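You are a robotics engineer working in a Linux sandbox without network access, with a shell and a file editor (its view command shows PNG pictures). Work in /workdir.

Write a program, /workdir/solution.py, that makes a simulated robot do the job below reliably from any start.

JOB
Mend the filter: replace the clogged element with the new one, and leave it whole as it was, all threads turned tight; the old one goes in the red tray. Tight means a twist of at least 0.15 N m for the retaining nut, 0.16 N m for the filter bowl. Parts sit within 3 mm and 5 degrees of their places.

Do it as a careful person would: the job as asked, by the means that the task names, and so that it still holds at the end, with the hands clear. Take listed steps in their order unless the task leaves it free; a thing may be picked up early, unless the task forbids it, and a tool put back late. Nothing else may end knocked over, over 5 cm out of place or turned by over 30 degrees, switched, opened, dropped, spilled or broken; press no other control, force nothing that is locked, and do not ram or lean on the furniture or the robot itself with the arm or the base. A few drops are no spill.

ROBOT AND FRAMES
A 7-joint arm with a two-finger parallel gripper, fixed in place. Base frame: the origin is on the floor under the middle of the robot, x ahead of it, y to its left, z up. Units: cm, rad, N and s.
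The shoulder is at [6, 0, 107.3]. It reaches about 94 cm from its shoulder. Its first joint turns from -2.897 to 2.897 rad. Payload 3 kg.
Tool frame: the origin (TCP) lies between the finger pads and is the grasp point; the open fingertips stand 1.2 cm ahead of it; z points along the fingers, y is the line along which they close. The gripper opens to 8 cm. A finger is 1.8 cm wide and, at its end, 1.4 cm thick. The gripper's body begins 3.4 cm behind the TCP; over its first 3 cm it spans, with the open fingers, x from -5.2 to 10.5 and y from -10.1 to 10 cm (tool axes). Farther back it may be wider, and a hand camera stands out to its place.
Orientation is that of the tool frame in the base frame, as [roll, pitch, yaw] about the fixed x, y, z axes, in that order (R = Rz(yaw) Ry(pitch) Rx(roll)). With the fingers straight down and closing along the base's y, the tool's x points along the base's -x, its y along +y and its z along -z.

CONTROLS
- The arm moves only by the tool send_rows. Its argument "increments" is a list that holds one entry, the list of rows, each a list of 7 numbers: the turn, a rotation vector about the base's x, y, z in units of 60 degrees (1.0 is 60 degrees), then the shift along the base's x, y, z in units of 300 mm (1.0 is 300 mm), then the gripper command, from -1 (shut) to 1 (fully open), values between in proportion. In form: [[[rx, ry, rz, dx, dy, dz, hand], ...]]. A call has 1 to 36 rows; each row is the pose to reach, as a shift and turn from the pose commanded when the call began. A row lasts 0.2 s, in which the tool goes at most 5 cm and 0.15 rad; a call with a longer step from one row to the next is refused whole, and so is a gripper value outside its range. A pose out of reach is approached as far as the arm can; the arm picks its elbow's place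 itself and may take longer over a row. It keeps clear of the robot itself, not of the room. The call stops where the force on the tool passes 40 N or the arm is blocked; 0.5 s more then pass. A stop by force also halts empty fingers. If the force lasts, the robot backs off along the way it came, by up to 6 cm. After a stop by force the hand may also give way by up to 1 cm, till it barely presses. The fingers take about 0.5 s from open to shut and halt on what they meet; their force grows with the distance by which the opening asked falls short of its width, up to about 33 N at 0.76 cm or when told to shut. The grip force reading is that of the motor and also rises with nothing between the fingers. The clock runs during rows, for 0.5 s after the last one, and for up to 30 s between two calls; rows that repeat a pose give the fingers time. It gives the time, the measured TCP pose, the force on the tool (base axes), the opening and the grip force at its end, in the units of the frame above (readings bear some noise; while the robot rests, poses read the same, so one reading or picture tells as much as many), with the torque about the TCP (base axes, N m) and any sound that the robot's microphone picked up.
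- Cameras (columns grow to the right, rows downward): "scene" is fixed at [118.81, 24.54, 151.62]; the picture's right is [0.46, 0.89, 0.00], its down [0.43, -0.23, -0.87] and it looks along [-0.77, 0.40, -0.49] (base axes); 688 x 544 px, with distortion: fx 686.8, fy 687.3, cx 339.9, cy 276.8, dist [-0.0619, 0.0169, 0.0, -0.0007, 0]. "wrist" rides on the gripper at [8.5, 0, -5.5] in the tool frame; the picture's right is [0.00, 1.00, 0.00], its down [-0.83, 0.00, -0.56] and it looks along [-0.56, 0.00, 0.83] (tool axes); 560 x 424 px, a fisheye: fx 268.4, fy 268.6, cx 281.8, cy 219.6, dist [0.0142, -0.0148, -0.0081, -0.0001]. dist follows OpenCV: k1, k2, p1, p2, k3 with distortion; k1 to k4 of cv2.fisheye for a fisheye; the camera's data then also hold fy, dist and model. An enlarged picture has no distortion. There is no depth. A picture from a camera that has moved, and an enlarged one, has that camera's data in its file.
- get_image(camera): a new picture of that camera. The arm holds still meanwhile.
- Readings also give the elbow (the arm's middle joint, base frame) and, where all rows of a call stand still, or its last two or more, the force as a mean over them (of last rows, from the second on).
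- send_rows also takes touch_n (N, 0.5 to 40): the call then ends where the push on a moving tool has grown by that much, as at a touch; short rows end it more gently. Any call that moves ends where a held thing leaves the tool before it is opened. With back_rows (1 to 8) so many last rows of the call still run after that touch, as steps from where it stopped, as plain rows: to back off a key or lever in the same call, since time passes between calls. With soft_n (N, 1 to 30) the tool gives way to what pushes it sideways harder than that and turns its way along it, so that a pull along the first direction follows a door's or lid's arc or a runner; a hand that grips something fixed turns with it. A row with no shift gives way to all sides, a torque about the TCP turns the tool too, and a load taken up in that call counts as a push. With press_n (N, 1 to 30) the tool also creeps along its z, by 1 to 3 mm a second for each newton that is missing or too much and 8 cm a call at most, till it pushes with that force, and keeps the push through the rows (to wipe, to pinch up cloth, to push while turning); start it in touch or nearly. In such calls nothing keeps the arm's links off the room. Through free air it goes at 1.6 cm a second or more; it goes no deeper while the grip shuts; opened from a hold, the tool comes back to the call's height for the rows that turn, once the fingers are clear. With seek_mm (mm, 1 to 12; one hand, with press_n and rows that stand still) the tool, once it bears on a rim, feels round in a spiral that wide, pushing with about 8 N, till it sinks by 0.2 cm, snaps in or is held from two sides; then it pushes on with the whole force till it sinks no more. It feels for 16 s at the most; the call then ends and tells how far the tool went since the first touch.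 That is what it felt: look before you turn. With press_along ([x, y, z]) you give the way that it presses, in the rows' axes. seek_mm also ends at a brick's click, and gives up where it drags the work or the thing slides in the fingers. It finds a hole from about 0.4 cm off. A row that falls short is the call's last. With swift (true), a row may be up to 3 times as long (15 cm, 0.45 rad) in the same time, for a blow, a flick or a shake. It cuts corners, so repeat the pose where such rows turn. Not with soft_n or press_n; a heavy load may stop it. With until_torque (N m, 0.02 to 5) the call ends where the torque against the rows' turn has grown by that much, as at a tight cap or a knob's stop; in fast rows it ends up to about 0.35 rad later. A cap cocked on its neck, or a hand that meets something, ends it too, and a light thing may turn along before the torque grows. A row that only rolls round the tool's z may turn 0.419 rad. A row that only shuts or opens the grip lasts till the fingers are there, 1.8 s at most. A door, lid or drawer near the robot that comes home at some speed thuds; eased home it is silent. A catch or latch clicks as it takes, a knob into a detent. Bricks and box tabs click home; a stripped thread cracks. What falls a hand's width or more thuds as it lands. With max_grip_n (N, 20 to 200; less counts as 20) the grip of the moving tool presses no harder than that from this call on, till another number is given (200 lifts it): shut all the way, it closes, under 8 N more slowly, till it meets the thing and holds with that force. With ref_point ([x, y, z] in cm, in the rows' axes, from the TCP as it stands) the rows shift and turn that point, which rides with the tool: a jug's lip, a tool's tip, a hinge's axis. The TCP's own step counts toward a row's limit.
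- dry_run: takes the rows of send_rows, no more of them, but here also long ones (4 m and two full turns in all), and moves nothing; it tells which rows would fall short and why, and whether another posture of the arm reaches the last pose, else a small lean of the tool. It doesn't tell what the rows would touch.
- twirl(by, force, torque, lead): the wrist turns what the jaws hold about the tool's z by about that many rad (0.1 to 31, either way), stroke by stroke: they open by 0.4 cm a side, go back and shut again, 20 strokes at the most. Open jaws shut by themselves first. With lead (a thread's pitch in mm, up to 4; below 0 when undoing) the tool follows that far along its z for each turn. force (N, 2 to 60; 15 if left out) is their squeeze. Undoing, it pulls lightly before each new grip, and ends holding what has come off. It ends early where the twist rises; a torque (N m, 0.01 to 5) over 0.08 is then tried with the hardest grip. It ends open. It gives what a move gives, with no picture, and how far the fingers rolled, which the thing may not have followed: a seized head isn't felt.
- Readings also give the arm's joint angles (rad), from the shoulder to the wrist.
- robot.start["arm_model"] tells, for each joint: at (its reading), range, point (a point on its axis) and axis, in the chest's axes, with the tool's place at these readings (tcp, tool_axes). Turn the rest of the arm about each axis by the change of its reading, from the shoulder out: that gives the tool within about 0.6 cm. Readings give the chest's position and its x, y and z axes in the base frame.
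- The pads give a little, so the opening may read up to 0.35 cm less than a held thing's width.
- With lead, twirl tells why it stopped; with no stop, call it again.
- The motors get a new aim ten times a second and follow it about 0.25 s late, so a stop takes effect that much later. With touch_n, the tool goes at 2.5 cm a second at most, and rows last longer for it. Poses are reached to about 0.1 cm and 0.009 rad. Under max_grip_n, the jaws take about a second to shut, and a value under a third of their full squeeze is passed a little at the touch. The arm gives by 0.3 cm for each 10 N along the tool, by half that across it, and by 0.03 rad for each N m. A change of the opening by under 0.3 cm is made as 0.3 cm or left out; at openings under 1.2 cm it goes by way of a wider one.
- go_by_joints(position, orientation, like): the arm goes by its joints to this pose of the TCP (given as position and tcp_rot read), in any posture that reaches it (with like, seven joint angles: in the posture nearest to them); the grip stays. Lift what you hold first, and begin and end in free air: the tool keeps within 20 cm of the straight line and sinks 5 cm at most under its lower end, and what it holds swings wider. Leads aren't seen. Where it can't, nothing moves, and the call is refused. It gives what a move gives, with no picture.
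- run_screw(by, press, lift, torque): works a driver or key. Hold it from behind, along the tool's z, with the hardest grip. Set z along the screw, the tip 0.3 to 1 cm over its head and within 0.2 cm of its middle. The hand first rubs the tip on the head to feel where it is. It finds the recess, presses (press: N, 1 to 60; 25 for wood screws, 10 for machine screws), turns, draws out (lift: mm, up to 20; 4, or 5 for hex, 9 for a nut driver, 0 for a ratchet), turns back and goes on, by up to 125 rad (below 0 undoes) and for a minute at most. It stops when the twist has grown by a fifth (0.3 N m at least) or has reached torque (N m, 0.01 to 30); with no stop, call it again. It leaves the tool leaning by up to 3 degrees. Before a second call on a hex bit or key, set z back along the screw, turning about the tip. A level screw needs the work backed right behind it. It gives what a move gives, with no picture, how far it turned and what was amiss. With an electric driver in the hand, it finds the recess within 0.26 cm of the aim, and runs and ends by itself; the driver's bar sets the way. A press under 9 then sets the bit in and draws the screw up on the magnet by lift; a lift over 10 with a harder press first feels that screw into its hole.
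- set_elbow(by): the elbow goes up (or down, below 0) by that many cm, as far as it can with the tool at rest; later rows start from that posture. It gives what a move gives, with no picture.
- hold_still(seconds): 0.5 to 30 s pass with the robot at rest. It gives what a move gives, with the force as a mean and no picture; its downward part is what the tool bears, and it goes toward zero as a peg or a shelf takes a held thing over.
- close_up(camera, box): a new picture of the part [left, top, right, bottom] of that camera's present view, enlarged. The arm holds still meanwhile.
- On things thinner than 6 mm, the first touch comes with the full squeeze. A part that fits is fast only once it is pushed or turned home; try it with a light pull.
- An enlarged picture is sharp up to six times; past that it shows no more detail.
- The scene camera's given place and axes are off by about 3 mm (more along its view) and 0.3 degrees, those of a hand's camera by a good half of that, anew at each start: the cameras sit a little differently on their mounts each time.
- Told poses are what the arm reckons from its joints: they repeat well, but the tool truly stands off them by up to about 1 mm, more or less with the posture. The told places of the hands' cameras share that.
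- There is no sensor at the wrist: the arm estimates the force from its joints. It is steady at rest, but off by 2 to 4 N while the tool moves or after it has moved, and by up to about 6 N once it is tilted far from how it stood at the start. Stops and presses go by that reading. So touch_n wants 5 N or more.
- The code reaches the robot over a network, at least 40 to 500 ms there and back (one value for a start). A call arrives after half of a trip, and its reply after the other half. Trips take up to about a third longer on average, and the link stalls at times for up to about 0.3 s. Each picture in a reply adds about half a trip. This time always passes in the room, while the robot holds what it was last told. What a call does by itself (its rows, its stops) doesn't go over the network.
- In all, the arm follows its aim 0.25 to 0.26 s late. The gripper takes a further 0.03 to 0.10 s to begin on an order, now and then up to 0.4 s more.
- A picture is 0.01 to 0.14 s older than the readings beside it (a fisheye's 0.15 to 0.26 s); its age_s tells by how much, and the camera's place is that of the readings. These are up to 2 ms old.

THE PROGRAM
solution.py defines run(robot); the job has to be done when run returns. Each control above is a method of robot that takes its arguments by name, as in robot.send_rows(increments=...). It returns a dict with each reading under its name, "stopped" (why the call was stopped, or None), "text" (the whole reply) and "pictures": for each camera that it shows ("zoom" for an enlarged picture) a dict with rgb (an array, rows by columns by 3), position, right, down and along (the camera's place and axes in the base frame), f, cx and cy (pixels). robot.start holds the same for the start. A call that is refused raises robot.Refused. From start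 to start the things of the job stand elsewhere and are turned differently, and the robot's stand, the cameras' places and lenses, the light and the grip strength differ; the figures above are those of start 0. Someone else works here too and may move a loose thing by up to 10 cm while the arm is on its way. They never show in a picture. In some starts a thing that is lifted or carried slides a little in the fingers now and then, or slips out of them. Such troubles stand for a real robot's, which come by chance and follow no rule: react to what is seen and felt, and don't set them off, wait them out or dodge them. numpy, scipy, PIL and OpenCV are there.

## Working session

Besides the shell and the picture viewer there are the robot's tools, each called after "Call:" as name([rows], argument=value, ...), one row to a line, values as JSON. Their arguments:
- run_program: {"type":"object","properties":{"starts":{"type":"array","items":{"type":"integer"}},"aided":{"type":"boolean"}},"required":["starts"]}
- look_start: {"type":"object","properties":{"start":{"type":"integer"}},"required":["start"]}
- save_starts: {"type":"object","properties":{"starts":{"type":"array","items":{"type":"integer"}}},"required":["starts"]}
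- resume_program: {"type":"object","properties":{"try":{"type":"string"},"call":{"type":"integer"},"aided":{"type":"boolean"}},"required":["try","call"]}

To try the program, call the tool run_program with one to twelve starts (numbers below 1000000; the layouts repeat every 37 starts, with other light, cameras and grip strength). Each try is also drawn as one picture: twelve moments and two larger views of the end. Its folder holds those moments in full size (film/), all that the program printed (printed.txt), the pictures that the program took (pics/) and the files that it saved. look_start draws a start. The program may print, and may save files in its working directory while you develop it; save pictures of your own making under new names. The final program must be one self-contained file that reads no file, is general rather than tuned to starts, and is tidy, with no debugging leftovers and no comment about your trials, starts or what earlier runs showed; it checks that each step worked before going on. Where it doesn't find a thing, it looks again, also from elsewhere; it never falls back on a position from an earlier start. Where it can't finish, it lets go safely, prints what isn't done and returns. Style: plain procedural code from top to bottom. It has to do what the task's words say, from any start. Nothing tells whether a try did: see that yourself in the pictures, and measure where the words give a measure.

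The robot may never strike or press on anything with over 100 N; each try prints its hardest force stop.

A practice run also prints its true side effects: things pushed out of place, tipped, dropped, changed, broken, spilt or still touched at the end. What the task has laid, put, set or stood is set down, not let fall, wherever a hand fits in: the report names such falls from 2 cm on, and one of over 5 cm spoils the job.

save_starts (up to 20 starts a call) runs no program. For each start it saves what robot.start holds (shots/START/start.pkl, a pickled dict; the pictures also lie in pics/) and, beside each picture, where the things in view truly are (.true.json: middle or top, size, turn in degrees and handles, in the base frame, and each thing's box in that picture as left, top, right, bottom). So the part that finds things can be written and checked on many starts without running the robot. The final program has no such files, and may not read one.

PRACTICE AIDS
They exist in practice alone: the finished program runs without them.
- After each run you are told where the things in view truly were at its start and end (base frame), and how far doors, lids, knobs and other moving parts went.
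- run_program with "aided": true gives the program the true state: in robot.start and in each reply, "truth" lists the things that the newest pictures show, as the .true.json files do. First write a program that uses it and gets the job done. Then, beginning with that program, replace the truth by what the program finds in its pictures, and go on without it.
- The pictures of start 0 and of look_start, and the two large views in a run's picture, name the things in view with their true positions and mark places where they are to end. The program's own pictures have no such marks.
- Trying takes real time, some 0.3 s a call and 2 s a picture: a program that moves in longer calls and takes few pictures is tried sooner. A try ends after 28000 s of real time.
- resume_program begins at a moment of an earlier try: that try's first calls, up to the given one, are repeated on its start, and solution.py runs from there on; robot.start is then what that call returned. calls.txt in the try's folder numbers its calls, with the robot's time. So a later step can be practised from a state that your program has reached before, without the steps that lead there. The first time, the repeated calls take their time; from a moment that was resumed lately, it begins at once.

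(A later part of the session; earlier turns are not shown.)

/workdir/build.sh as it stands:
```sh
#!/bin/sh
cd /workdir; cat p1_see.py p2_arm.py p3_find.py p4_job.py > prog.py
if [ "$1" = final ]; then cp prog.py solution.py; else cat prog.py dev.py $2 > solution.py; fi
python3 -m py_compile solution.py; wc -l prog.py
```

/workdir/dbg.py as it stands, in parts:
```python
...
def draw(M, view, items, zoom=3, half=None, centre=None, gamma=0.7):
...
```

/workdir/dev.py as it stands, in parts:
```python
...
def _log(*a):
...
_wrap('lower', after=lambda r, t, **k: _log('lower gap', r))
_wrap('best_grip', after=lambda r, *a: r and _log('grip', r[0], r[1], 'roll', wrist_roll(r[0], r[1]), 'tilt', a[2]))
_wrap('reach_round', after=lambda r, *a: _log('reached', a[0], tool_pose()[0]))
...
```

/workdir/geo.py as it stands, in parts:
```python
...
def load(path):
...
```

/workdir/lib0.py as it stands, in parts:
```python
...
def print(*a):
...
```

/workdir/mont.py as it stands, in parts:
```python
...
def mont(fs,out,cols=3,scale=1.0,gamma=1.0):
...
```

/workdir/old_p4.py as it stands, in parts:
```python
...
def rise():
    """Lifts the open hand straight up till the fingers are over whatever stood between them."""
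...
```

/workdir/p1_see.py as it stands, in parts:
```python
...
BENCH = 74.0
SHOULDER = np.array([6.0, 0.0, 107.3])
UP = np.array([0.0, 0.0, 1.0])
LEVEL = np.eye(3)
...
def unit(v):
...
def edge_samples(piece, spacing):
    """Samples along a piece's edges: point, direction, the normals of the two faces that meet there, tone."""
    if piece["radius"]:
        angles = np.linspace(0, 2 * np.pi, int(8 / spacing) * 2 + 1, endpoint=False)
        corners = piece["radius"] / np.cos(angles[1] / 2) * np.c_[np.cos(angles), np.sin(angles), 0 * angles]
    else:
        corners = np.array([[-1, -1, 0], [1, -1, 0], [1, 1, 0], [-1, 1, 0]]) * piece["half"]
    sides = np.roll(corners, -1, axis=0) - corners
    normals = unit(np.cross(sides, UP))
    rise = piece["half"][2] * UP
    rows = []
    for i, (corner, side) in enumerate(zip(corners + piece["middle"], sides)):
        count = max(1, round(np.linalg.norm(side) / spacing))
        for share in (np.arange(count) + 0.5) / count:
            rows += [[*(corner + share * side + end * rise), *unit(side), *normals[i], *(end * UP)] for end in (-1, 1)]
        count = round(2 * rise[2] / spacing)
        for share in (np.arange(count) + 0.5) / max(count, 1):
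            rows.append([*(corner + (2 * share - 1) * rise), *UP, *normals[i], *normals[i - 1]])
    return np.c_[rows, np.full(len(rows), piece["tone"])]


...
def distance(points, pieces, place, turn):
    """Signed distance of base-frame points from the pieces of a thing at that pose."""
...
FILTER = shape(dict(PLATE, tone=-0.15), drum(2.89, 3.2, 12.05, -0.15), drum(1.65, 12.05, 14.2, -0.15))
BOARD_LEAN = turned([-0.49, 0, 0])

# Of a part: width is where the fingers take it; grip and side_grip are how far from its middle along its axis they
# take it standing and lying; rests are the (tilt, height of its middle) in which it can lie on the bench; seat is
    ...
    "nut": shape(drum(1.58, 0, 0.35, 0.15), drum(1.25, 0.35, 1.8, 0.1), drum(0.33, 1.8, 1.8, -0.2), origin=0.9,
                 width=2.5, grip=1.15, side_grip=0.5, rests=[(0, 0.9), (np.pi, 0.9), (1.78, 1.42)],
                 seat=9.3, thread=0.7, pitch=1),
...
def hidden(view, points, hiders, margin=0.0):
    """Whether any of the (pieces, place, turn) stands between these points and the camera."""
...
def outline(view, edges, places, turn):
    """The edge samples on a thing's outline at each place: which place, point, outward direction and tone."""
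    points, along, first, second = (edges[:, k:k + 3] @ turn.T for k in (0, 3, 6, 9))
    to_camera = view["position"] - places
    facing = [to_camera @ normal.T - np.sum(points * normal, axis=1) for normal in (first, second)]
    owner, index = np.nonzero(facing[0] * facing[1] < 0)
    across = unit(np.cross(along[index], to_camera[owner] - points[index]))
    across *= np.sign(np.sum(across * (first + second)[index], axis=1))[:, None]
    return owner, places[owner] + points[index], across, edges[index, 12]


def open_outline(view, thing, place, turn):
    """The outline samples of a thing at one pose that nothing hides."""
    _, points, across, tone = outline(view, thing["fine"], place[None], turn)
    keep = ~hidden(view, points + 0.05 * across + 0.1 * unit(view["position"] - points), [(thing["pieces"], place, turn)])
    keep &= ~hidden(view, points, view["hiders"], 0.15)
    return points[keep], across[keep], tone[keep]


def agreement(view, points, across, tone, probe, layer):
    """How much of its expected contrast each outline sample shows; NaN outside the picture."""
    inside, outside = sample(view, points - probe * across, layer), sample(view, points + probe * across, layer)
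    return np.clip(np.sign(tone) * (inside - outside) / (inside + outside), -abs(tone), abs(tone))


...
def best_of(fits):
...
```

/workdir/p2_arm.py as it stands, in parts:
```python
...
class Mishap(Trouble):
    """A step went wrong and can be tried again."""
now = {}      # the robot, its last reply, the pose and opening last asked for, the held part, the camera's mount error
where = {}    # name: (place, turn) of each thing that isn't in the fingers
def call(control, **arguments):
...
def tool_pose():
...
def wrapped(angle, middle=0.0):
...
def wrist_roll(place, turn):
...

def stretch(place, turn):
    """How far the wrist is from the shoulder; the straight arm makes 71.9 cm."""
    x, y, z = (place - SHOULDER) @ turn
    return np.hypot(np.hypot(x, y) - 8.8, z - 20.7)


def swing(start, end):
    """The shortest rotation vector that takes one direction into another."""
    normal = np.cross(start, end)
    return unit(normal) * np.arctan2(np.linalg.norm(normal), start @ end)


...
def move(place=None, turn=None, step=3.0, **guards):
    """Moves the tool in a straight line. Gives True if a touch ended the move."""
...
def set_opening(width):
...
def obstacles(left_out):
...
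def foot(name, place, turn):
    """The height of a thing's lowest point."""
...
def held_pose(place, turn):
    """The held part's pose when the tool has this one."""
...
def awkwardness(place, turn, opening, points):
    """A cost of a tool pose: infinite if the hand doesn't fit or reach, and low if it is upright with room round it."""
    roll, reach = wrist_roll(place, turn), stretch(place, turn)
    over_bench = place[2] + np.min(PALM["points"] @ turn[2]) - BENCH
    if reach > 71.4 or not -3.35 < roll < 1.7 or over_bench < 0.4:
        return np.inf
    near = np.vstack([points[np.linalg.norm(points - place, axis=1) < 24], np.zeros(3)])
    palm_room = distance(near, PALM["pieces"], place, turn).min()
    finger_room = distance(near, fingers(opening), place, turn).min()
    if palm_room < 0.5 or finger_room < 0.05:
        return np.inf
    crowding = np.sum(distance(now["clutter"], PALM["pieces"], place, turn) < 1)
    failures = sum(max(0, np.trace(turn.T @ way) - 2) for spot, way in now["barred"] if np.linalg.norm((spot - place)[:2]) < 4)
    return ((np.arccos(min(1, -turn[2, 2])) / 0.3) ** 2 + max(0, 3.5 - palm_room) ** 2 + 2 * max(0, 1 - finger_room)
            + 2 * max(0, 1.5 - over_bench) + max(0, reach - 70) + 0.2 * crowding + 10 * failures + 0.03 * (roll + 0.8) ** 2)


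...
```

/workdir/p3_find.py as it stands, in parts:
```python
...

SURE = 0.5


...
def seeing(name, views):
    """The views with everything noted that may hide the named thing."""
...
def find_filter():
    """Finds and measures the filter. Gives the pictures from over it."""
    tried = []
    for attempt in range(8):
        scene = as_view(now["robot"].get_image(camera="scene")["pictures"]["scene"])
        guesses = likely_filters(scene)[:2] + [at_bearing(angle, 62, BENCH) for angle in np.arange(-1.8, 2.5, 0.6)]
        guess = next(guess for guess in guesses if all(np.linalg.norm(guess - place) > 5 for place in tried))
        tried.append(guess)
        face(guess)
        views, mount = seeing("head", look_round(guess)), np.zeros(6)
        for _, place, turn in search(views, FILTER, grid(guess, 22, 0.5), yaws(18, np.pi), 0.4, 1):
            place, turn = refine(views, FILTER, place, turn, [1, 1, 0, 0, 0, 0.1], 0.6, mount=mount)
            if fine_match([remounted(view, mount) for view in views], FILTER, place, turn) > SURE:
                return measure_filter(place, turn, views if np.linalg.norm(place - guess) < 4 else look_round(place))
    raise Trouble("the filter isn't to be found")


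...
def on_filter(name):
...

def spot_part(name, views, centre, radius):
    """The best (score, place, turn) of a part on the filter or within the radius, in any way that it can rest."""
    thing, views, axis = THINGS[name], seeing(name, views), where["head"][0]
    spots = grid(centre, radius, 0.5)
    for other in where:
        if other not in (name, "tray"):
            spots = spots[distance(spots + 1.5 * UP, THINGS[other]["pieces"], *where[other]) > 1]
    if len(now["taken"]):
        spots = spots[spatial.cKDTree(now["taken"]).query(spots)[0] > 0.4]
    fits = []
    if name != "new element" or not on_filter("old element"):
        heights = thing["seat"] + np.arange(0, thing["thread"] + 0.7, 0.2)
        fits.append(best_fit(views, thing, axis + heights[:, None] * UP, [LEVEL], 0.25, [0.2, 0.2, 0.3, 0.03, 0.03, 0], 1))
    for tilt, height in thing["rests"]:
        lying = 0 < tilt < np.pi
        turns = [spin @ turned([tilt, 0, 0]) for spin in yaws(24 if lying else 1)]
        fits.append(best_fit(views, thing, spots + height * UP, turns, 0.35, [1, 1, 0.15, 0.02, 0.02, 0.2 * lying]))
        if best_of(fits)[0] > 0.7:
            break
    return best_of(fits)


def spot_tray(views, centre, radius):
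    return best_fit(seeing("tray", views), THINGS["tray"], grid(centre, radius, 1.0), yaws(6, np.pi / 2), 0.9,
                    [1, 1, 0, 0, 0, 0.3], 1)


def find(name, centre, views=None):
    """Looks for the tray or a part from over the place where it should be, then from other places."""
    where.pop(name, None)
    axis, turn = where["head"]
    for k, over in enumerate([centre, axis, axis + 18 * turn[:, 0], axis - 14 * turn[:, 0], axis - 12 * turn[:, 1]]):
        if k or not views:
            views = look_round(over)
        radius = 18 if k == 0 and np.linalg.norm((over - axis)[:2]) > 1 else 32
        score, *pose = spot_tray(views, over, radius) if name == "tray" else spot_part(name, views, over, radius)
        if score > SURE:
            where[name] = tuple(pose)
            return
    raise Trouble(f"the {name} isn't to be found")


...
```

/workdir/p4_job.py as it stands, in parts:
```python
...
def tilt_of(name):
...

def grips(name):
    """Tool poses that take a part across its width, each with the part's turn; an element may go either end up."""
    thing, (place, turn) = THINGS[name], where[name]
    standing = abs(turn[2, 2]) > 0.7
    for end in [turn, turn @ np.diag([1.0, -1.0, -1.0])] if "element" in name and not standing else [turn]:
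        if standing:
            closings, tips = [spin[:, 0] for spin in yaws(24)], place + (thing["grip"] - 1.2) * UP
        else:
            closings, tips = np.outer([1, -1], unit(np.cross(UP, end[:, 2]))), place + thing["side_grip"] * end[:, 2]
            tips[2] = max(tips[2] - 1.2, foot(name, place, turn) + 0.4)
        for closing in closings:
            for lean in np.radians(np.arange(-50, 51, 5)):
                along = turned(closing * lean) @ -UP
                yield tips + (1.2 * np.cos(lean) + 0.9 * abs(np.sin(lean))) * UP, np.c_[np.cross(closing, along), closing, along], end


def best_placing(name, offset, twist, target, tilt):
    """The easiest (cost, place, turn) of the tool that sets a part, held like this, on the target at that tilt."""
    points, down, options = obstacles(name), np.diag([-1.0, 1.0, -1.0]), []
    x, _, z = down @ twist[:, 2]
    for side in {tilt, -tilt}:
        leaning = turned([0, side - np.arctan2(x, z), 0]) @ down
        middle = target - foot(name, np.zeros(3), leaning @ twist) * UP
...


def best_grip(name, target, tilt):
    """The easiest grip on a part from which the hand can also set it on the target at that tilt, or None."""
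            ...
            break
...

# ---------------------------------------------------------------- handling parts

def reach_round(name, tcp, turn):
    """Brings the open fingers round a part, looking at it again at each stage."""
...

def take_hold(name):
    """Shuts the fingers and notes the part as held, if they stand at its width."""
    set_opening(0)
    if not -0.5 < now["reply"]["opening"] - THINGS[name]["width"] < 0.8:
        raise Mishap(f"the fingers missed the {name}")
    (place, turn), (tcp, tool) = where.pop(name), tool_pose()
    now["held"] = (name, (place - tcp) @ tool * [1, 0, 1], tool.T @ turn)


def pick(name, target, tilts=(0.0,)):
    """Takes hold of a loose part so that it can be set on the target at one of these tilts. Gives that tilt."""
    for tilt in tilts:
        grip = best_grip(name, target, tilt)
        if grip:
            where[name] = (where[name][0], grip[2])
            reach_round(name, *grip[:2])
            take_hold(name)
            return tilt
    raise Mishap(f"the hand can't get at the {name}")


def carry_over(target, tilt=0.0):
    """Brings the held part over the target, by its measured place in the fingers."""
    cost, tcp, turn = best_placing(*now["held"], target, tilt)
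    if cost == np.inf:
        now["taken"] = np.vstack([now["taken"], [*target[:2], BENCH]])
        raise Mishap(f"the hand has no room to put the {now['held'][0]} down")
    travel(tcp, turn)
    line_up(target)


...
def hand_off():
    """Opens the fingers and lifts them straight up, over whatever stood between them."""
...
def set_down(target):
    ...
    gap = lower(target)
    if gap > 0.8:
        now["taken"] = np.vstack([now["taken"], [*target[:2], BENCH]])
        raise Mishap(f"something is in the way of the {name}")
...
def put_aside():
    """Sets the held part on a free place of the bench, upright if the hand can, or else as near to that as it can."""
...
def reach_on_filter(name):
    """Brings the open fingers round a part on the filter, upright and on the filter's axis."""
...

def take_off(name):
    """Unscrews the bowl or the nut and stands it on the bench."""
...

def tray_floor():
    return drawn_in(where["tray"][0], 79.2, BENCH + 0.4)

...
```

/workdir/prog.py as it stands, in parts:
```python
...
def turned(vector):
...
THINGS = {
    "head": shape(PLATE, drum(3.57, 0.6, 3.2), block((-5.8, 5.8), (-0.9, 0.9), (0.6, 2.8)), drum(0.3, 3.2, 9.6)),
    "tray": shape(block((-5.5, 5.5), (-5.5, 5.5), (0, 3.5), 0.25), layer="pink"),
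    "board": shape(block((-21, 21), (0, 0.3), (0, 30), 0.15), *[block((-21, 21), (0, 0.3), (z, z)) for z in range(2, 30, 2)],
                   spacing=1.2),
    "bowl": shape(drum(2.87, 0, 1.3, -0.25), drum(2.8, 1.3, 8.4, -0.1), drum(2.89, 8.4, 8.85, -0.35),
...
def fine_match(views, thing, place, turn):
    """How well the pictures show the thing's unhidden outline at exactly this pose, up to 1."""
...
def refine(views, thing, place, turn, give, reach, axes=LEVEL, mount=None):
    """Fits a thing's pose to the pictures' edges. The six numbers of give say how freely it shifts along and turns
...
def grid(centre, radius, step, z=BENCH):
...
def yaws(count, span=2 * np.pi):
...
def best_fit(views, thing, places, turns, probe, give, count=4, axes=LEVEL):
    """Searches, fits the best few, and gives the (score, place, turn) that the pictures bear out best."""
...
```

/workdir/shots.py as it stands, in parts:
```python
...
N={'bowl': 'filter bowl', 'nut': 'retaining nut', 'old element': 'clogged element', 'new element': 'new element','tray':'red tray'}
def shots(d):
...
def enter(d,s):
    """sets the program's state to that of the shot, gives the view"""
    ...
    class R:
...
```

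```bash
cd /workdir && cat > /tmp/j.py <<'E'
import sys; sys.path.insert(0,'/workdir')
from shots import *; from dbg import draw; from mont import mont
d='/workdir/runs/018_start27'; S=shots(d); o=[]
groups=[]; g=[]
for s in S:
    if 'nut' not in s['where'] and not s['held'] and 'head' in s['where']: g.append(s)
    elif g: groups.append(g); g=[]
if g: groups.append(g)
G=[g[i:i+4] for g in groups for i in range(0,len(g),4)]
th=THINGS['nut']
for g in G:
    V=[enter(d,s) for s in g]; V=seeing('nut',V); t=[s['truth'].get(N['nut']) for s in g]; t=[x for x in t if x][0]; c=np.array(t['centre'])
    out=[]; fits=[]
    for tilt,h in [(0,.9),(np.pi,.9),(1.73,1.42)]:
        lying=0<tilt<np.pi
        turns=[sp@turned([tilt,0,0]) for sp in yaws(24 if lying else 1)]
        f=best_fit(V,th,grid(c+[.1,.1,0],1.5,.25,74+h),turns,.2,[1,1,.1,.02,.02,.2*lying],3); fits.append(f)
        out.append('%.2f %s'%(f[0],f[1] is not None and (f[1]-c).round(2)))
    print(t['tilt'],c,*out)
    if len(o)<12 and t['tilt']>50:
        f=fits[2]; o+=[draw(M,v,[(th,f[1],f[2])],6,130,c,.7) for v in V]
mont(o,'/workdir/v/a.png',4)
E
python3 /tmp/j.py
```

```text
99 [37.  58.9 75.4] 0.29 [ 1.46 -0.62 -0.52] 0.55 [ 0.22  0.45 -0.5 ] 0.68 [ 0.01 -0.02  0.04]
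99 [37.  58.9 75.4] 0.28 [ 1.48 -0.63 -0.52] 0.52 [ 0.24  0.46 -0.49] 0.69 [ 0.03 -0.01  0.07]
99 [37.  58.9 75.4] 0.29 [ 1.45 -0.65 -0.52] 0.55 [ 0.19  0.33 -0.51] 0.66 [ 0.02 -0.    0.04]
0 [31.7 61.4 74.9] 0.90 [-0.02  0.02  0.01] 0.62 [ 0.09 -0.29 -0.01] 0.50 [ 0.02 -0.19  0.53]
99 [33.9 59.1 75.4] 0.35 [-0.76 -1.31 -0.53] 0.59 [ 0.39 -0.18 -0.49] 0.54 [ 0.48 -0.39  0.04]
99 [33.9 59.1 75.4] 0.28 [ 0.7   1.41 -0.44] 0.59 [ 0.37 -0.15 -0.5 ] 0.64 [0.06 0.03 0.06]
99 [33.9 59.1 75.4] 0.29 [-0.08  0.06 -0.47] 0.56 [ 0.33 -0.12 -0.49] 0.65 [0.02 0.03 0.09]
99 [33.9 59.1 75.4] 0.27 [ 0.61  1.44 -0.52] 0.58 [ 0.33 -0.17 -0.49] 0.65 [0.02 0.01 0.08]
```

View /workdir/v/a.png

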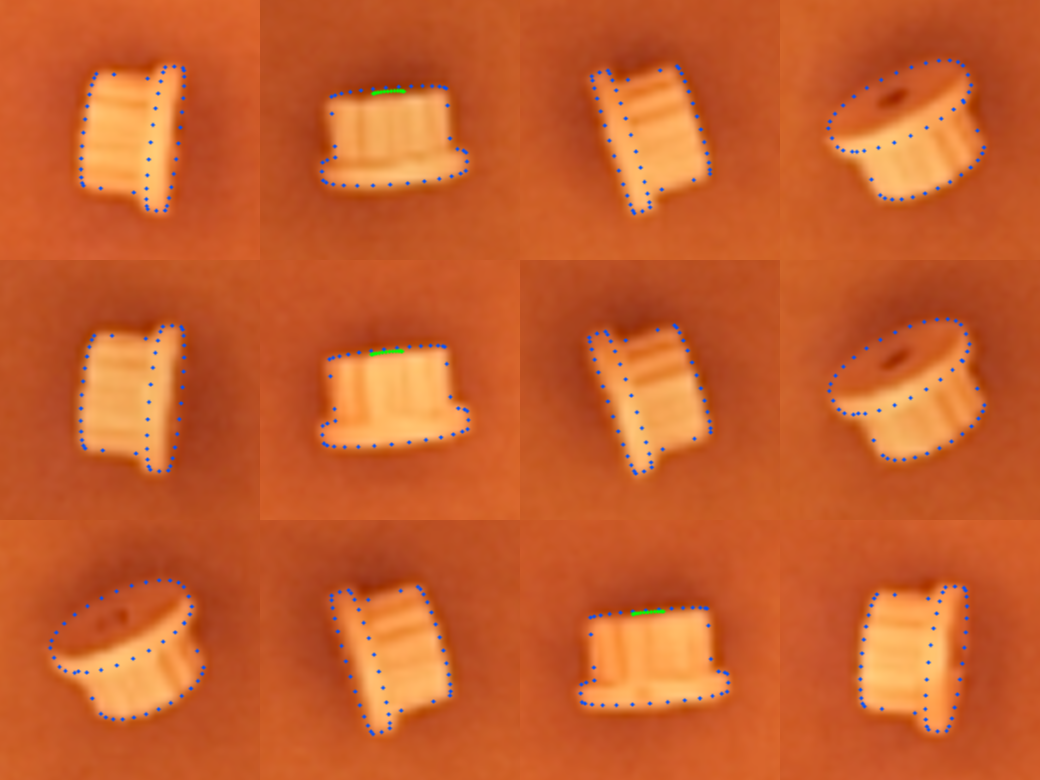

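```bash
cd /workdir && python3 - <<'E'
s=open('p1_see.py').read()
old=s[s.index("def open_outline"):s.index("def agreement")]
new='''def open_outline(view, thing, place, turn):
    """The outline samples of a thing at one pose that nothing hides; pale ones only where the thing ends."""
    _, points, across, tone = outline(view, thing["fine"], place[None], turn)
    itself, nearer = [(thing["pieces"], place, turn)], unit(view["position"] - points)
    keep = ~hidden(view, points + 0.05 * across + 0.1 * nearer, itself) & ~hidden(view, points, view["hiders"], 0.15)
    keep &= (tone < 0) | ~hidden(view, points + 0.1 * across - 3 * nearer, itself)
    return points[keep], across[keep], tone[keep]


'''
s=s.replace(old,new)
s=s.replace("(1.78, 1.42)]","(1.73, 1.42)]")
open('p1_see.py','w').write(s)
E
./build.sh; python3 /tmp/j.py; python3 /tmp/h.py
```

```text
999 prog.py
99 [37.  58.9 75.4] 0.34 [ 1.47 -0.62 -0.52] 0.55 [ 0.22  0.45 -0.5 ] 0.74 [ 0.02 -0.01  0.04]
99 [37.  58.9 75.4] 0.32 [ 1.48 -0.63 -0.52] 0.52 [ 0.24  0.46 -0.49] 0.74 [ 0.03 -0.    0.07]
99 [37.  58.9 75.4] 0.34 [ 1.45 -0.65 -0.53] 0.55 [ 0.19  0.33 -0.51] 0.73 [0.03 0.   0.05]
0 [31.7 61.4 74.9] 0.96 [-0.02  0.02  0.01] 0.61 [ 0.08 -0.29 -0.  ] 0.58 [ 0.01 -0.18  0.52]
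99 [33.9 59.1 75.4] 0.41 [-0.78 -1.3  -0.53] 0.58 [ 0.38 -0.17 -0.49] 0.59 [ 0.47 -0.38  0.03]
99 [33.9 59.1 75.4] 0.32 [ 0.69  1.4  -0.43] 0.59 [ 0.37 -0.15 -0.5 ] 0.71 [0.06 0.03 0.05]
99 [33.9 59.1 75.4] 0.30 [-1.18  0.78 -0.48] 0.56 [ 0.33 -0.12 -0.49] 0.73 [0.03 0.02 0.08]
99 [33.9 59.1 75.4] 0.30 [ 0.62  1.44 -0.52] 0.58 [ 0.33 -0.17 -0.49] 0.73 [0.03 0.01 0.07]
rt0 27 old element [-0.14 -0.06 -0.02]
rt0 28 old element [-0.15 -0.03 -0.02]
rt0 29 old element [-0.15 -0.03 -0.02]
t22 35 old element [-0.13  0.06 -0.03]
t22 36 old element [-0.13  0.05 -0.04]
rt5 73 nut [ 0.16  0.08 -0.14]
[0.068 0.052 0.052] 43
```

```bash
cd /workdir && python3 -c "
import pickle
d=pickle.load(open('shots/0/start.pkl','rb'))
m=d['arm_model']
print(m if not isinstance(m,dict) else '\n'.join(str(x) for k,v in m.items() for x in (v if k=='joints' else [(k,v)])))"; grep "out of reach" runs/018_start27/log.txt | cut -c1-420; grep -B12 "! reach_round Mishap(\"a pose" runs/018_start27/log.txt | grep grip
```

```text
('at', [1.09118, -0.18466, 0.01047, 2.09003, 0.0014, 1.23622, 1.10148])
('range', [[-2.86234, 2.86234], [-1.72788, 1.72788], [-2.86234, 2.86234], [0.10472, 3.03687], [-2.86234, 2.86234], [-0.57596, 3.12414], [-3.64774, 2.07694]])
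('point', [[6.0, 0.0, 0.0], [6.0, 0.0, 0.0], [3.32, -5.15, 31.06], [6.99, 2.08, 32.58], [24.62, 36.85, 27.76], [24.62, 36.85, 27.76], [28.61, 44.69, 17.06]])
('axis', [[0.0, 0.0, 1.0], [-0.8872, 0.4614, 0.0], [-0.0848, -0.163, 0.983], [-0.8919, 0.4522, -0.0019], [0.4277, 0.8422, -0.3283], [-0.8917, 0.4526, -0.0006], [0.0005, -0.0002, -1.0]])
('slides', [False, False, False, False, False, False, False])
('tcp', [28.62, 44.69, 7.06])
('tool_axes', [[-1.0, 0.0004, -0.0005], [0.0004, 1.0, -0.0002], [0.0005, -0.0002, -1.0]])
 673.3      * send_rows (34.31 58.99 86.99) op 4.90 F (2.00 -0.40 0.10) T 0.24 q3 -0.2 q7 -3.0 el 128  out of reach, approached as far as the arm can: row 9 (row 9: joint 6 at its end (1 is at the shoulder); short by 0.4 cm and 0.0 rad)
 647.3    grip [34.28, 58.93, 76.33] ax[0.38, 0.66, -0.64] roll -2.99 tilt 1.90
```

```bash
cd /workdir && python3 - <<'E'
s=open('p2_arm.py').read()
old=s[s.index("def stretch("):s.index("def swing(")]
new='''def in_reach(place, turn):
    """Whether the arm, elbow up, reaches a tool pose with its wrist joints well inside their ranges."""
    flange = place - 20.7 * turn[:, 2] - SHOULDER
    wrist = flange - 8.8 * unit(flange - (flange @ turn[:, 2]) * turn[:, 2])
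    span, outward = np.linalg.norm(wrist), unit(wrist * [1, 1, 0])
    if not 25 < span < 71.2:
        return False
    forearm = np.arccos(wrist[2] / span) + np.arccos((span ** 2 + 39.3 ** 2 - 32.7 ** 2) / (2 * 39.3 * span)) + 0.21
    bend = wrapped(np.arctan2(turn[:, 2] @ outward, turn[2, 2]) - forearm)
    return bend > abs(turn[:, 2] @ np.cross(UP, outward)) - 0.4 and -3.35 < wrist_roll(place, turn) < 1.7


'''
s=s.replace(old,new)
s=s.replace('''    roll, reach = wrist_roll(place, turn), stretch(place, turn)
    over_bench''','''    over_bench''').replace("if reach > 71.4 or not -3.35 < roll < 1.7 or over_bench < 0.4:","if over_bench < 0.4 or not in_reach(place, turn):")
s=s.replace("+ max(0, reach - 70) + 0.2 * crowding + 10 * failures + 0.03 * (roll + 0.8) ** 2)","+ 0.2 * crowding + 10 * failures + 0.03 * (wrist_roll(place, turn) + 0.8) ** 2)")
open('p2_arm.py','w').write(s)

s=open('p3_find.py').read()
old=s[s.index("def spot_part("):s.index("def spot_tray")]
new='''def floor_spots(name, centre, radius, step):
    """Places on the bench, the filter's plate and the tray's floor where no other thing of the job stands."""
    spots = grid(centre, radius, step)
    for other in where.keys() - {name, "tray"}:
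        spots = spots[distance(spots + 2 * UP, THINGS[other]["pieces"], *where[other]) > 0.8]
    for other in where.keys() & FLOORS.keys():
        spots[distance(spots + 0.1 * UP, THINGS[other]["pieces"][:1], *where[other]) < 0, 2] = BENCH + FLOORS[other]
    return spots


def spot_part(name, views, centre, radius, anywhere):
    """The best (score, place, turn) of a part on the filter or within the radius, in any way that it can rest.
    Places where other things were seen at first count only with anywhere."""
    thing, views, fits = THINGS[name], seeing(name, views), []
    spots = floor_spots(name, centre, radius, 0.5)
    if len(now["taken"]) and not anywhere:
        spots = spots[spatial.cKDTree(now["taken"]).query(spots)[0] > 0.4]
    if name != "new element" or not on_filter("old element"):
        places = where["head"][0] + (thing["seat"] + np.arange(0, thing["thread"] + 1.5, 0.2))[:, None] * UP
        fits.append(best_fit(views, thing, places, [LEVEL], 0.25, [0.2, 0.2, 0.3, 0.03, 0.03, 0], 1))
    for tilt, height in thing["rests"]:
        if best_of(fits)[0] > CERTAIN:
            return best_of(fits)
        turns = [spin @ turned([tilt, 0, 0]) for spin in yaws(24 if 0 < tilt < np.pi else 1)]
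        fits.append(best_fit(views, thing, spots + height * UP, turns, 0.35, [1, 1, 0.15, 0.02, 0.02, 0.2]))
    score, place, _ = best_of(fits)
    if score > 0.5 * SURE:
        spots = floor_spots(name, place, 2, 0.25) + height * UP
        fits += [best_fit(views, thing, spots, [turn], 0.2, [1, 1, 0.15, 0.02, 0.02, 0.2], 1) for turn in turns[::2]]
    return best_of(fits)


'''
s=s.replace(old,new)
s=s.replace("SURE = 0.5\n","SURE, CERTAIN = 0.5, 0.7      # how much of a thing's outline the pictures must bear out\n")
s=s.replace('''        score, *pose = spot_tray(views, over, radius) if name == "tray" else spot_part(name, views, over, radius)
        if score > SURE:''','''        score, *pose = spot_tray(views, over, radius) if name == "tray" else spot_part(name, views, over, radius, k > 2)
        if score > SURE:''')
s=s.replace("[centre, axis, axis + 18 * turn[:, 0], axis - 14 * turn[:, 0], axis - 12 * turn[:, 1]]","[centre, axis + 16 * turn[:, 0], axis - 14 * turn[:, 0], axis - 10 * turn[:, 1], centre]")
open('p3_find.py','w').write(s)

s=open('p1_see.py').read()
s=s.replace("BOARD_LEAN = turned([-0.49, 0, 0])\n","BOARD_LEAN = turned([-0.49, 0, 0])\nFLOORS = {\"head\": 0.6, \"tray\": 0.4}\n")
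s=s.replace("width=2.5, grip=1.15","width=2.5, grip=1.05")
open('p1_see.py','w').write(s)

s=open('p4_job.py').read()
old=s[s.index("def grips("):s.index("def best_placing")]
new='''def grips(name):
    """Ways to take a part across its width: a cost, the tool's pose, and the part's turn once the fingers have
    squared it up. An element that lies may go either end up."""
    thing, (place, turn) = THINGS[name], where[name]
    if abs(turn[2, 2]) > 0.7:
        ways = [(0.0, place + (thing["grip"] - 1.2) * UP, spin[:, 0], turn) for spin in yaws(24)]
    else:
        ways = []
        for end in [turn, turn @ np.diag([1.0, -1.0, -1.0])] if "element" in name else [turn]:
            for skew in np.arange(-1.5, 1.6, 0.3) if name == "nut" else (-0.3, 0, 0.3):
                squared = turned(UP * skew) @ end
                tips = place + thing["side_grip"] * (squared if name == "nut" else end)[:, 2]
                tips[2] = max(tips[2] - 1.2, foot(name, place, turn) + 0.4)
                ways += [(50 * skew ** 2, tips, side * unit(np.cross(UP, squared[:, 2])), squared) for side in (1, -1)]
    for cost, tips, closing, end in ways:
        for lean in np.radians(np.arange(-50, 51, 5)):
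            along = turned(closing * lean) @ -UP
            yield cost, tips + (1.2 * np.cos(lean) + 0.9 * abs(np.sin(lean))) * UP, np.c_[np.cross(closing, along), closing, along], end


'''
s=s.replace(old,new)
old=s[s.index("def best_grip("):s.index("# ---------------------------------------------------------------- handling parts")]
new='''def best_grip(name, target, tilts):
    """The easiest grip on a part from which the hand can set it on the target, at the first of these tilts that
    any grip allows: the tool's pose, the part's turn and that tilt. Gives None if there is no such grip."""
    points, place = obstacles(name), where[name][0]
    options = sorted(((cost + awkwardness(tcp, turn, THINGS[name]["width"] + 2.4, points), tcp, turn, end)
                      for cost, tcp, turn, end in grips(name)), key=lambda option: option[0])
    least, best = np.inf, None
    for tilt in tilts:
        placings = {}
        for cost, tcp, turn, end in options:
            if cost + 50 * (tilt - tilts[0]) >= least:
                break
            hold = tuple(np.round(end[:, 2] @ turn, 2))
            if hold not in placings:
                placings[hold] = best_placing(name, (place - tcp) @ turn, turn.T @ end, target, tilt)[0] + 50 * (tilt - tilts[0])
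            if cost + placings[hold] < least:
                least, best = cost + placings[hold], (tcp, turn, end, tilt)
    return best


def free_spot():
    """A bare place near the filter, in easy reach and away from the bench's front, with room round it."""
    axis, turn = where["head"]
    spots = grid(axis, 21, 1.0)
    spots = spots[(np.linalg.norm((spots - SHOULDER)[:, :2], axis=1) < 76) & ((spots - axis) @ turn[:, 1] > -10.5)]
    bare = spatial.cKDTree(np.vstack([now["taken"], axis])).query(spots)[0]
    room = np.min([distance(spots + 0.3 * UP, THINGS[name]["pieces"], *where[name]) + 3 * (name in ("tray", "board"))
                   for name in where], axis=0)
    worth = (np.minimum(room, 12) + 2 * np.minimum(room, 7) + 2 * np.minimum(bare, 5) - 0.15 * np.linalg.norm(spots - axis, axis=1)
             + 0.3 * np.minimum((spots - axis) @ turn[:, 1], -3))
    return spots[np.argmax(worth)]


'''
new=new.replace('''    """The easiest grip on a part from which the hand can set it on the target, at the first of these tilts that
    any grip allows: the tool's pose, the part's turn and that tilt. Gives None if there is no such grip."""''','''    """The easiest grip on a part from which the hand can set it on the target at one of these tilts, the less the
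    better: the tool's pose, the part's turn in the fingers and that tilt. Gives None if there is no such grip."""''')
s=s.replace(old,new)
old=s[s.index("def take_hold("):s.index("def carry_over")]
new='''def take_hold(name):
    """Shuts the fingers and notes the part as held, if they stand at its width."""
    set_opening(0)
    if abs(now["reply"]["opening"] - THINGS[name]["width"]) > 0.9:
        raise Mishap(f"the fingers missed the {name}")
    (place, turn), (tcp, tool) = where.pop(name), tool_pose()
    now["held"] = (name, (place - tcp) @ tool * [1, 0, 1], tool.T @ turn)


def pick(name, target, tilts=(0.0,)):
    """Takes hold of a loose part so that it can be set on the target at one of these tilts. Gives that tilt.
    If the parked bowl leaves the hand no room, moves the bowl instead."""
    grip = best_grip(name, target, tilts)
    if not grip:
        if name != "bowl" and np.linalg.norm(where["bowl"][0] - where[name][0]) < 17:
            shun(where["bowl"][0])
            pick("bowl", free_spot(), np.arange(0, 1.7, 0.1))
        raise Mishap(f"the hand has no room to take the {name}")
    tcp, turn, end, tilt = grip
    reach_round(name, tcp, turn)
    where[name] = (where[name][0], end)
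    take_hold(name)
    return tilt


def shun(place):
    now["taken"] = np.vstack([now["taken"], [*place[:2], BENCH]])


'''
s=s.replace(old,new)
s=s.replace('''now["taken"] = np.vstack([now["taken"], [*target[:2], BENCH]])''','shun(target)')
s=s.replace("    if gap > 0.8:\n","    if gap > 1.0:\n")
old=s[s.index("def take_off("):s.index("def tray_floor")]
new='''def lifts_off(name):
    """Takes hold of a part on the filter and pulls lightly. Gives True if it comes, or else lets go of it again."""
    take_hold(name)
    place = now["aim"][0]
    if not move(place + 0.9 * UP, step=0.15, touch_n=8):
        return True
    move(place)
    where[name], now["held"] = (place - THINGS[name]["grip"] * UP, LEVEL), None
    set_opening(THINGS[name]["width"] + 2.4)
    return False


def take_off(name):
    """Unscrews the bowl or the nut and stands it on the bench."""
    thing = THINGS[name]
    if not on_filter(name):
        return
    for _ in range(6):
        reach_on_filter(name)
        if where[name][0][2] > BENCH + thing["seat"] + thing["thread"] - 0.15 and lifts_off(name):
            return put_aside()
        start = tool_pose()[0]
        if "come off" in call("twirl", by=-30, force=30, lead=-thing["pitch"], torque=0.8):
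            where[name] = (where[name][0] + (tool_pose()[0][2] - start[2]) * UP, LEVEL)
            take_hold(name)
            return put_aside()
        hand_off()
    raise Mishap(f"the {name} doesn't come off")


'''
s=s.replace(old,new)
s=s.replace("BENCH + 0.4)",'BENCH + FLOORS["tray"])').replace("for attempt in range(8):","for attempt in range(12):")
open('p4_job.py','w').write(s)

s=open('dev.py').read()
s=s.replace("'tilt', a[2]))","'tilt', r[3]))")
open('dev.py','w').write(s)
E
cat > drop.py <<'E'

_rng = [None]; _dropped = set(); _DROP = {'bowl', 'nut', 'old element', 'new element'}
_line_up = line_up
def line_up(target):
    name = now['held'][0]
    if _rng[0] is None: _rng[0] = np.random.default_rng(int(abs(where['head'][0]).sum() * 1e4))
    if name in _DROP and name not in _dropped:
        _dropped.add(name); r = _rng[0]
        axis = where['head'][0]; p, R = now['aim']
        spot = target if np.linalg.norm((target - axis)[:2]) > 1 else axis + 8 * unit(free_spot() - axis)
        share = r.uniform(0.6, 1); spot = axis + share * (spot - axis)
        lean = turned(np.cross(UP, unit((p - SHOULDER) * [1, 1, 0])) * -r.uniform(0.1, 0.6))
        move(np.r_[spot[:2], p[2] + 1], lean @ R)
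        _log('DROP', name, held_pose(*tool_pose()))
        call('send_rows', increments=[[[0] * 6 + [1]] * 4 + [[0] * 6 + [-1]] * 4])
        move()
    return _line_up(target)
E
./build.sh; cat > /tmp/k.py <<'E'
import sys; sys.path.insert(0,'/workdir')
from shots import *; import time
d='/workdir/runs/018_start27'; S=shots(d); P=pickle.load(open(d+'/shots.pkl','rb'))
groups=[]; g=[]
for s in S:
    if 'nut' not in s['where'] and not s['held'] and 'head' in s['where']: g.append(s)
    elif g: groups.append(g); g=[]
if g: groups.append(g)
for g in [g[i:i+4] for g in groups for i in range(0,len(g),4)]:
    V=[enter(d,s) for s in g]; now.update(taken=P['taken'],clutter=P['clutter'],barred=[]); t=[s['truth'].get(N['nut']) for s in g]; t=[x for x in t if x][0]; c=np.array(t['centre'])
    t0=time.time(); f=spot_part('nut',V,c+[1.1,2.2,0],18,False); t1=time.time(); where['nut']=f[1:]; tg=free_spot()
    b=best_grip('nut',tg,np.arange(0,tilt_of('nut')+.1,.1))
    print(t['tilt'],'%.2f'%f[0],(f[1]-c).round(2),np.degrees(tilt_of('nut')).round(),'%.0fs %.0fs'%(t1-t0,time.time()-t1),(tg-where['head'][0]).round(),b and (b[1][:,2].round(2),b[3], np.degrees(np.arccos(np.clip(b[2][:,2]@f[2][:,2],-1,1))).round()))
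E
python3 /tmp/k.py
```

```text
1044 prog.py
99 0.74 [ 0.02 -0.01  0.06] 99.0 8s 0s [-14. -10.   0.] (array([ 0.22,  0.53, -0.82]), np.float64(0.7000000000000001), np.float64(0.0))
99 0.75 [ 0.03 -0.01  0.09] 99.0 8s 1s [-14. -10.   0.] (array([ 0.15,  0.39, -0.91]), np.float64(0.8), np.float64(0.0))
99 0.73 [0.03 0.   0.07] 99.0 8s 1s [-14. -10.   0.] (array([ 0.23,  0.53, -0.82]), np.float64(0.7000000000000001), np.float64(0.0))
0 0.96 [-0.02  0.02  0.01] 0.0 1s 0s [-14. -10.   0.] (array([ 0.15,  0.55, -0.82]), np.float64(0.1), np.float64(0.0))
99 0.60 [ 0.11 -0.04  0.03] 99.0 7s 0s [-14. -10.   0.] (array([-0.15,  0.4 , -0.91]), np.float64(0.8), np.float64(34.0))
99 0.72 [0.06 0.03 0.07] 99.0 8s 1s [-14. -10.   0.] (array([ 0.39,  0.31, -0.87]), np.float64(0.8), np.float64(68.0))
99 0.73 [0.02 0.02 0.12] 99.0 7s 1s [-14. -10.   0.] (array([ 0.39,  0.31, -0.87]), np.float64(0.8), np.float64(68.0))
99 0.73 [0.02 0.01 0.1 ] 99.0 7s 1s [-14. -10.   0.] (array([ 0.39,  0.32, -0.87]), np.float64(0.8), np.float64(68.0))
```

```bash
cd /workdir && python3 - <<'E'
s=open('p3_find.py').read()
s=s.replace('''        fits += [best_fit(views, thing, spots, [turn], 0.2, [1, 1, 0.15, 0.02, 0.02, 0.2], 1) for turn in turns[::2]]
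''','''        fits += [best_fit(views, thing, spots, [turn], 0.2, [1, 1, 0.15, 0.02, 0.02, 0.2], 1) for turn in turns]
''')
open('p3_find.py','w').write(s)
E
./build.sh; python3 /tmp/k.py | sed -n 5,6p; cat > /tmp/l.py <<'E'
import sys; sys.path.insert(0,'/workdir')
from shots import *; import time
d='/workdir/runs/018_start27'; S=shots(d); P=pickle.load(open(d+'/shots.pkl','rb'))
G=[s for s in S if 'nut' not in s['where'] and not s['held'] and 'head' in s['where']][16:20]
V=seeing('nut',[enter(d,s) for s in G]); th=THINGS['nut']
p=np.array([33.93,59.12,75.46]); R=turned(UP*np.arctan2(-.85,-.49))@turned([1.73,0,0]); print(R[:,2])
for k in range(3):
    print([round(fine_match([v],th,p,R),2) for v in V],round(fine_match(V,th,p,R),2),p.round(2),R[:,2].round(2)); p,R=refine(V,th,p,R,[1,1,.15,.02,.02,.2],.3)
print([s['truth'].get(N['nut']) for s in G][::3])
E
python3 /tmp/l.py
```

```text
1044 prog.py
99 0.61 [ 0.54 -0.13  0.06] 99.0 9s 1s [-14. -10.   0.] (array([ 0.07,  0.05, -1.  ]), np.float64(1.4000000000000001), np.float64(34.0))
99 0.72 [0.06 0.02 0.07] 99.0 9s 1s [-14. -10.   0.] (array([ 0.39,  0.32, -0.87]), np.float64(0.8), np.float64(68.0))
[-0.85539915  0.49311245 -0.158532  ]
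[np.float64(0.23), np.float64(0.99), np.float64(0.32), np.float64(0.35)] 0.43 [33.93 59.12 75.46] [-0.86  0.49 -0.16]
[np.float64(0.27), np.float64(0.99), np.float64(0.35), np.float64(0.35)] 0.44 [33.94 59.14 75.5 ] [-0.86  0.48 -0.16]
[np.float64(0.3), np.float64(0.99), np.float64(0.35), np.float64(0.35)] 0.45 [33.94 59.14 75.51] [-0.86  0.48 -0.16]
[{'name': 'retaining nut', 'centre': [33.9, 59.1, 75.4], 'size': [3.2, 3.0, 1.8], 'yaw': 87.0, 'tilt': 99, 'foot_top_z': [73.3, 77.5]}, {'name': 'retaining nut', 'centre': [33.9, 59.1, 75.4], 'size': [3.2, 3.0, 1.8], 'yaw': 87.0, 'tilt': 99, 'foot_top_z': [73.3, 77.5]}]
```

```bash
cd /workdir && cat >> /tmp/l.py <<'E'
from dbg import draw; from mont import mont
mont([draw(M,v,[(th,p,R)],6,130,p,.7) for v in V],'/workdir/v/a.png',4)
E
python3 /tmp/l.py >/dev/null
```

```text
(no output)
```

View /workdir/v/a.png

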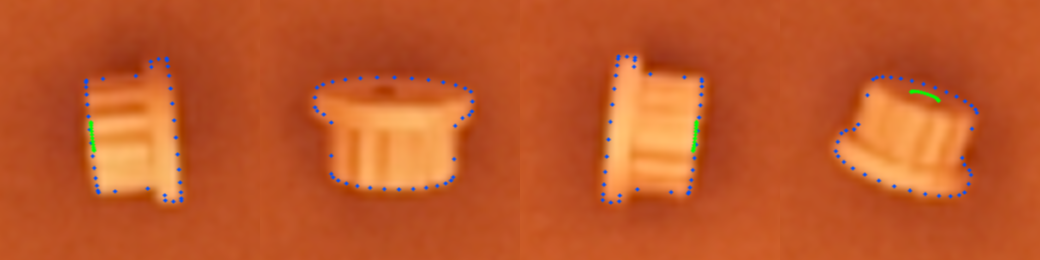

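```bash
cd /workdir && python3 - <<'E'
s=open('p1_see.py').read()
s=s.replace('''    """Samples along a piece's edges: point, direction, the normals of the two faces that meet there, tone."""''','''    """Samples along a piece's edges: point, direction, the normals of the two faces that meet there, tone, and the
    least steepness of view that shows them, which matters for a hole drawn as a piece with no height."""''')
s=s.replace('''    return np.c_[rows, np.full(len(rows), piece["tone"])]''','''    return np.c_[rows, np.tile([piece["tone"], -1.0 if rise[2] else 0.35], (len(rows), 1))]''')
s=s.replace('''np.nonzero(facing[0] * facing[1] < 0)''','''np.nonzero((facing[0] * facing[1] < 0) & (unit(to_camera) @ turn[:, 2:] > edges[:, 13]))''')
open('p1_see.py','w').write(s)
s=open('p3_find.py').read()
s=s.replace("1) for turn in turns]\n","1) for turn in turns[::2]]\n").replace("SURE, CERTAIN = 0.5, 0.7 ","SURE, CERTAIN = 0.5, 0.75")
open('p3_find.py','w').write(s)
E
./build.sh x drop.py; python3 /tmp/k.py; python3 /tmp/h.py | tail -3
```

```text
1045 prog.py
99 0.97 [ 0.02 -0.01  0.06] 99.0 6s 1s [-14. -10.   0.] (array([ 0.22,  0.53, -0.82]), np.float64(0.7000000000000001), np.float64(0.0))
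99 0.98 [ 0.03 -0.01  0.09] 99.0 6s 1s [-14. -10.   0.] (array([ 0.15,  0.39, -0.91]), np.float64(0.8), np.float64(0.0))
99 0.96 [0.03 0.   0.08] 99.0 6s 1s [-14. -10.   0.] (array([ 0.22,  0.53, -0.82]), np.float64(0.7000000000000001), np.float64(0.0))
0 0.96 [-0.02  0.02  0.01] 0.0 1s 0s [-14. -10.   0.] (array([ 0.15,  0.55, -0.82]), np.float64(0.1), np.float64(0.0))
99 0.98 [0.04 0.03 0.09] 99.0 6s 1s [-14. -10.   0.] (array([ 0.39,  0.32, -0.87]), np.float64(0.8), np.float64(68.0))
99 0.96 [0.06 0.03 0.07] 99.0 6s 1s [-14. -10.   0.] (array([ 0.39,  0.31, -0.87]), np.float64(0.8), np.float64(68.0))
99 0.97 [0.02 0.02 0.12] 99.0 6s 1s [-14. -10.   0.] (array([ 0.39,  0.31, -0.87]), np.float64(0.8), np.float64(68.0))
99 0.97 [0.02 0.01 0.1 ] 99.0 6s 1s [-14. -10.   0.] (array([ 0.39,  0.32, -0.87]), np.float64(0.8), np.float64(68.0))
t22 36 old element [-0.13  0.05 -0.04]
rt5 73 nut [ 0.16  0.08 -0.14]
[0.068 0.052 0.052] 43
```

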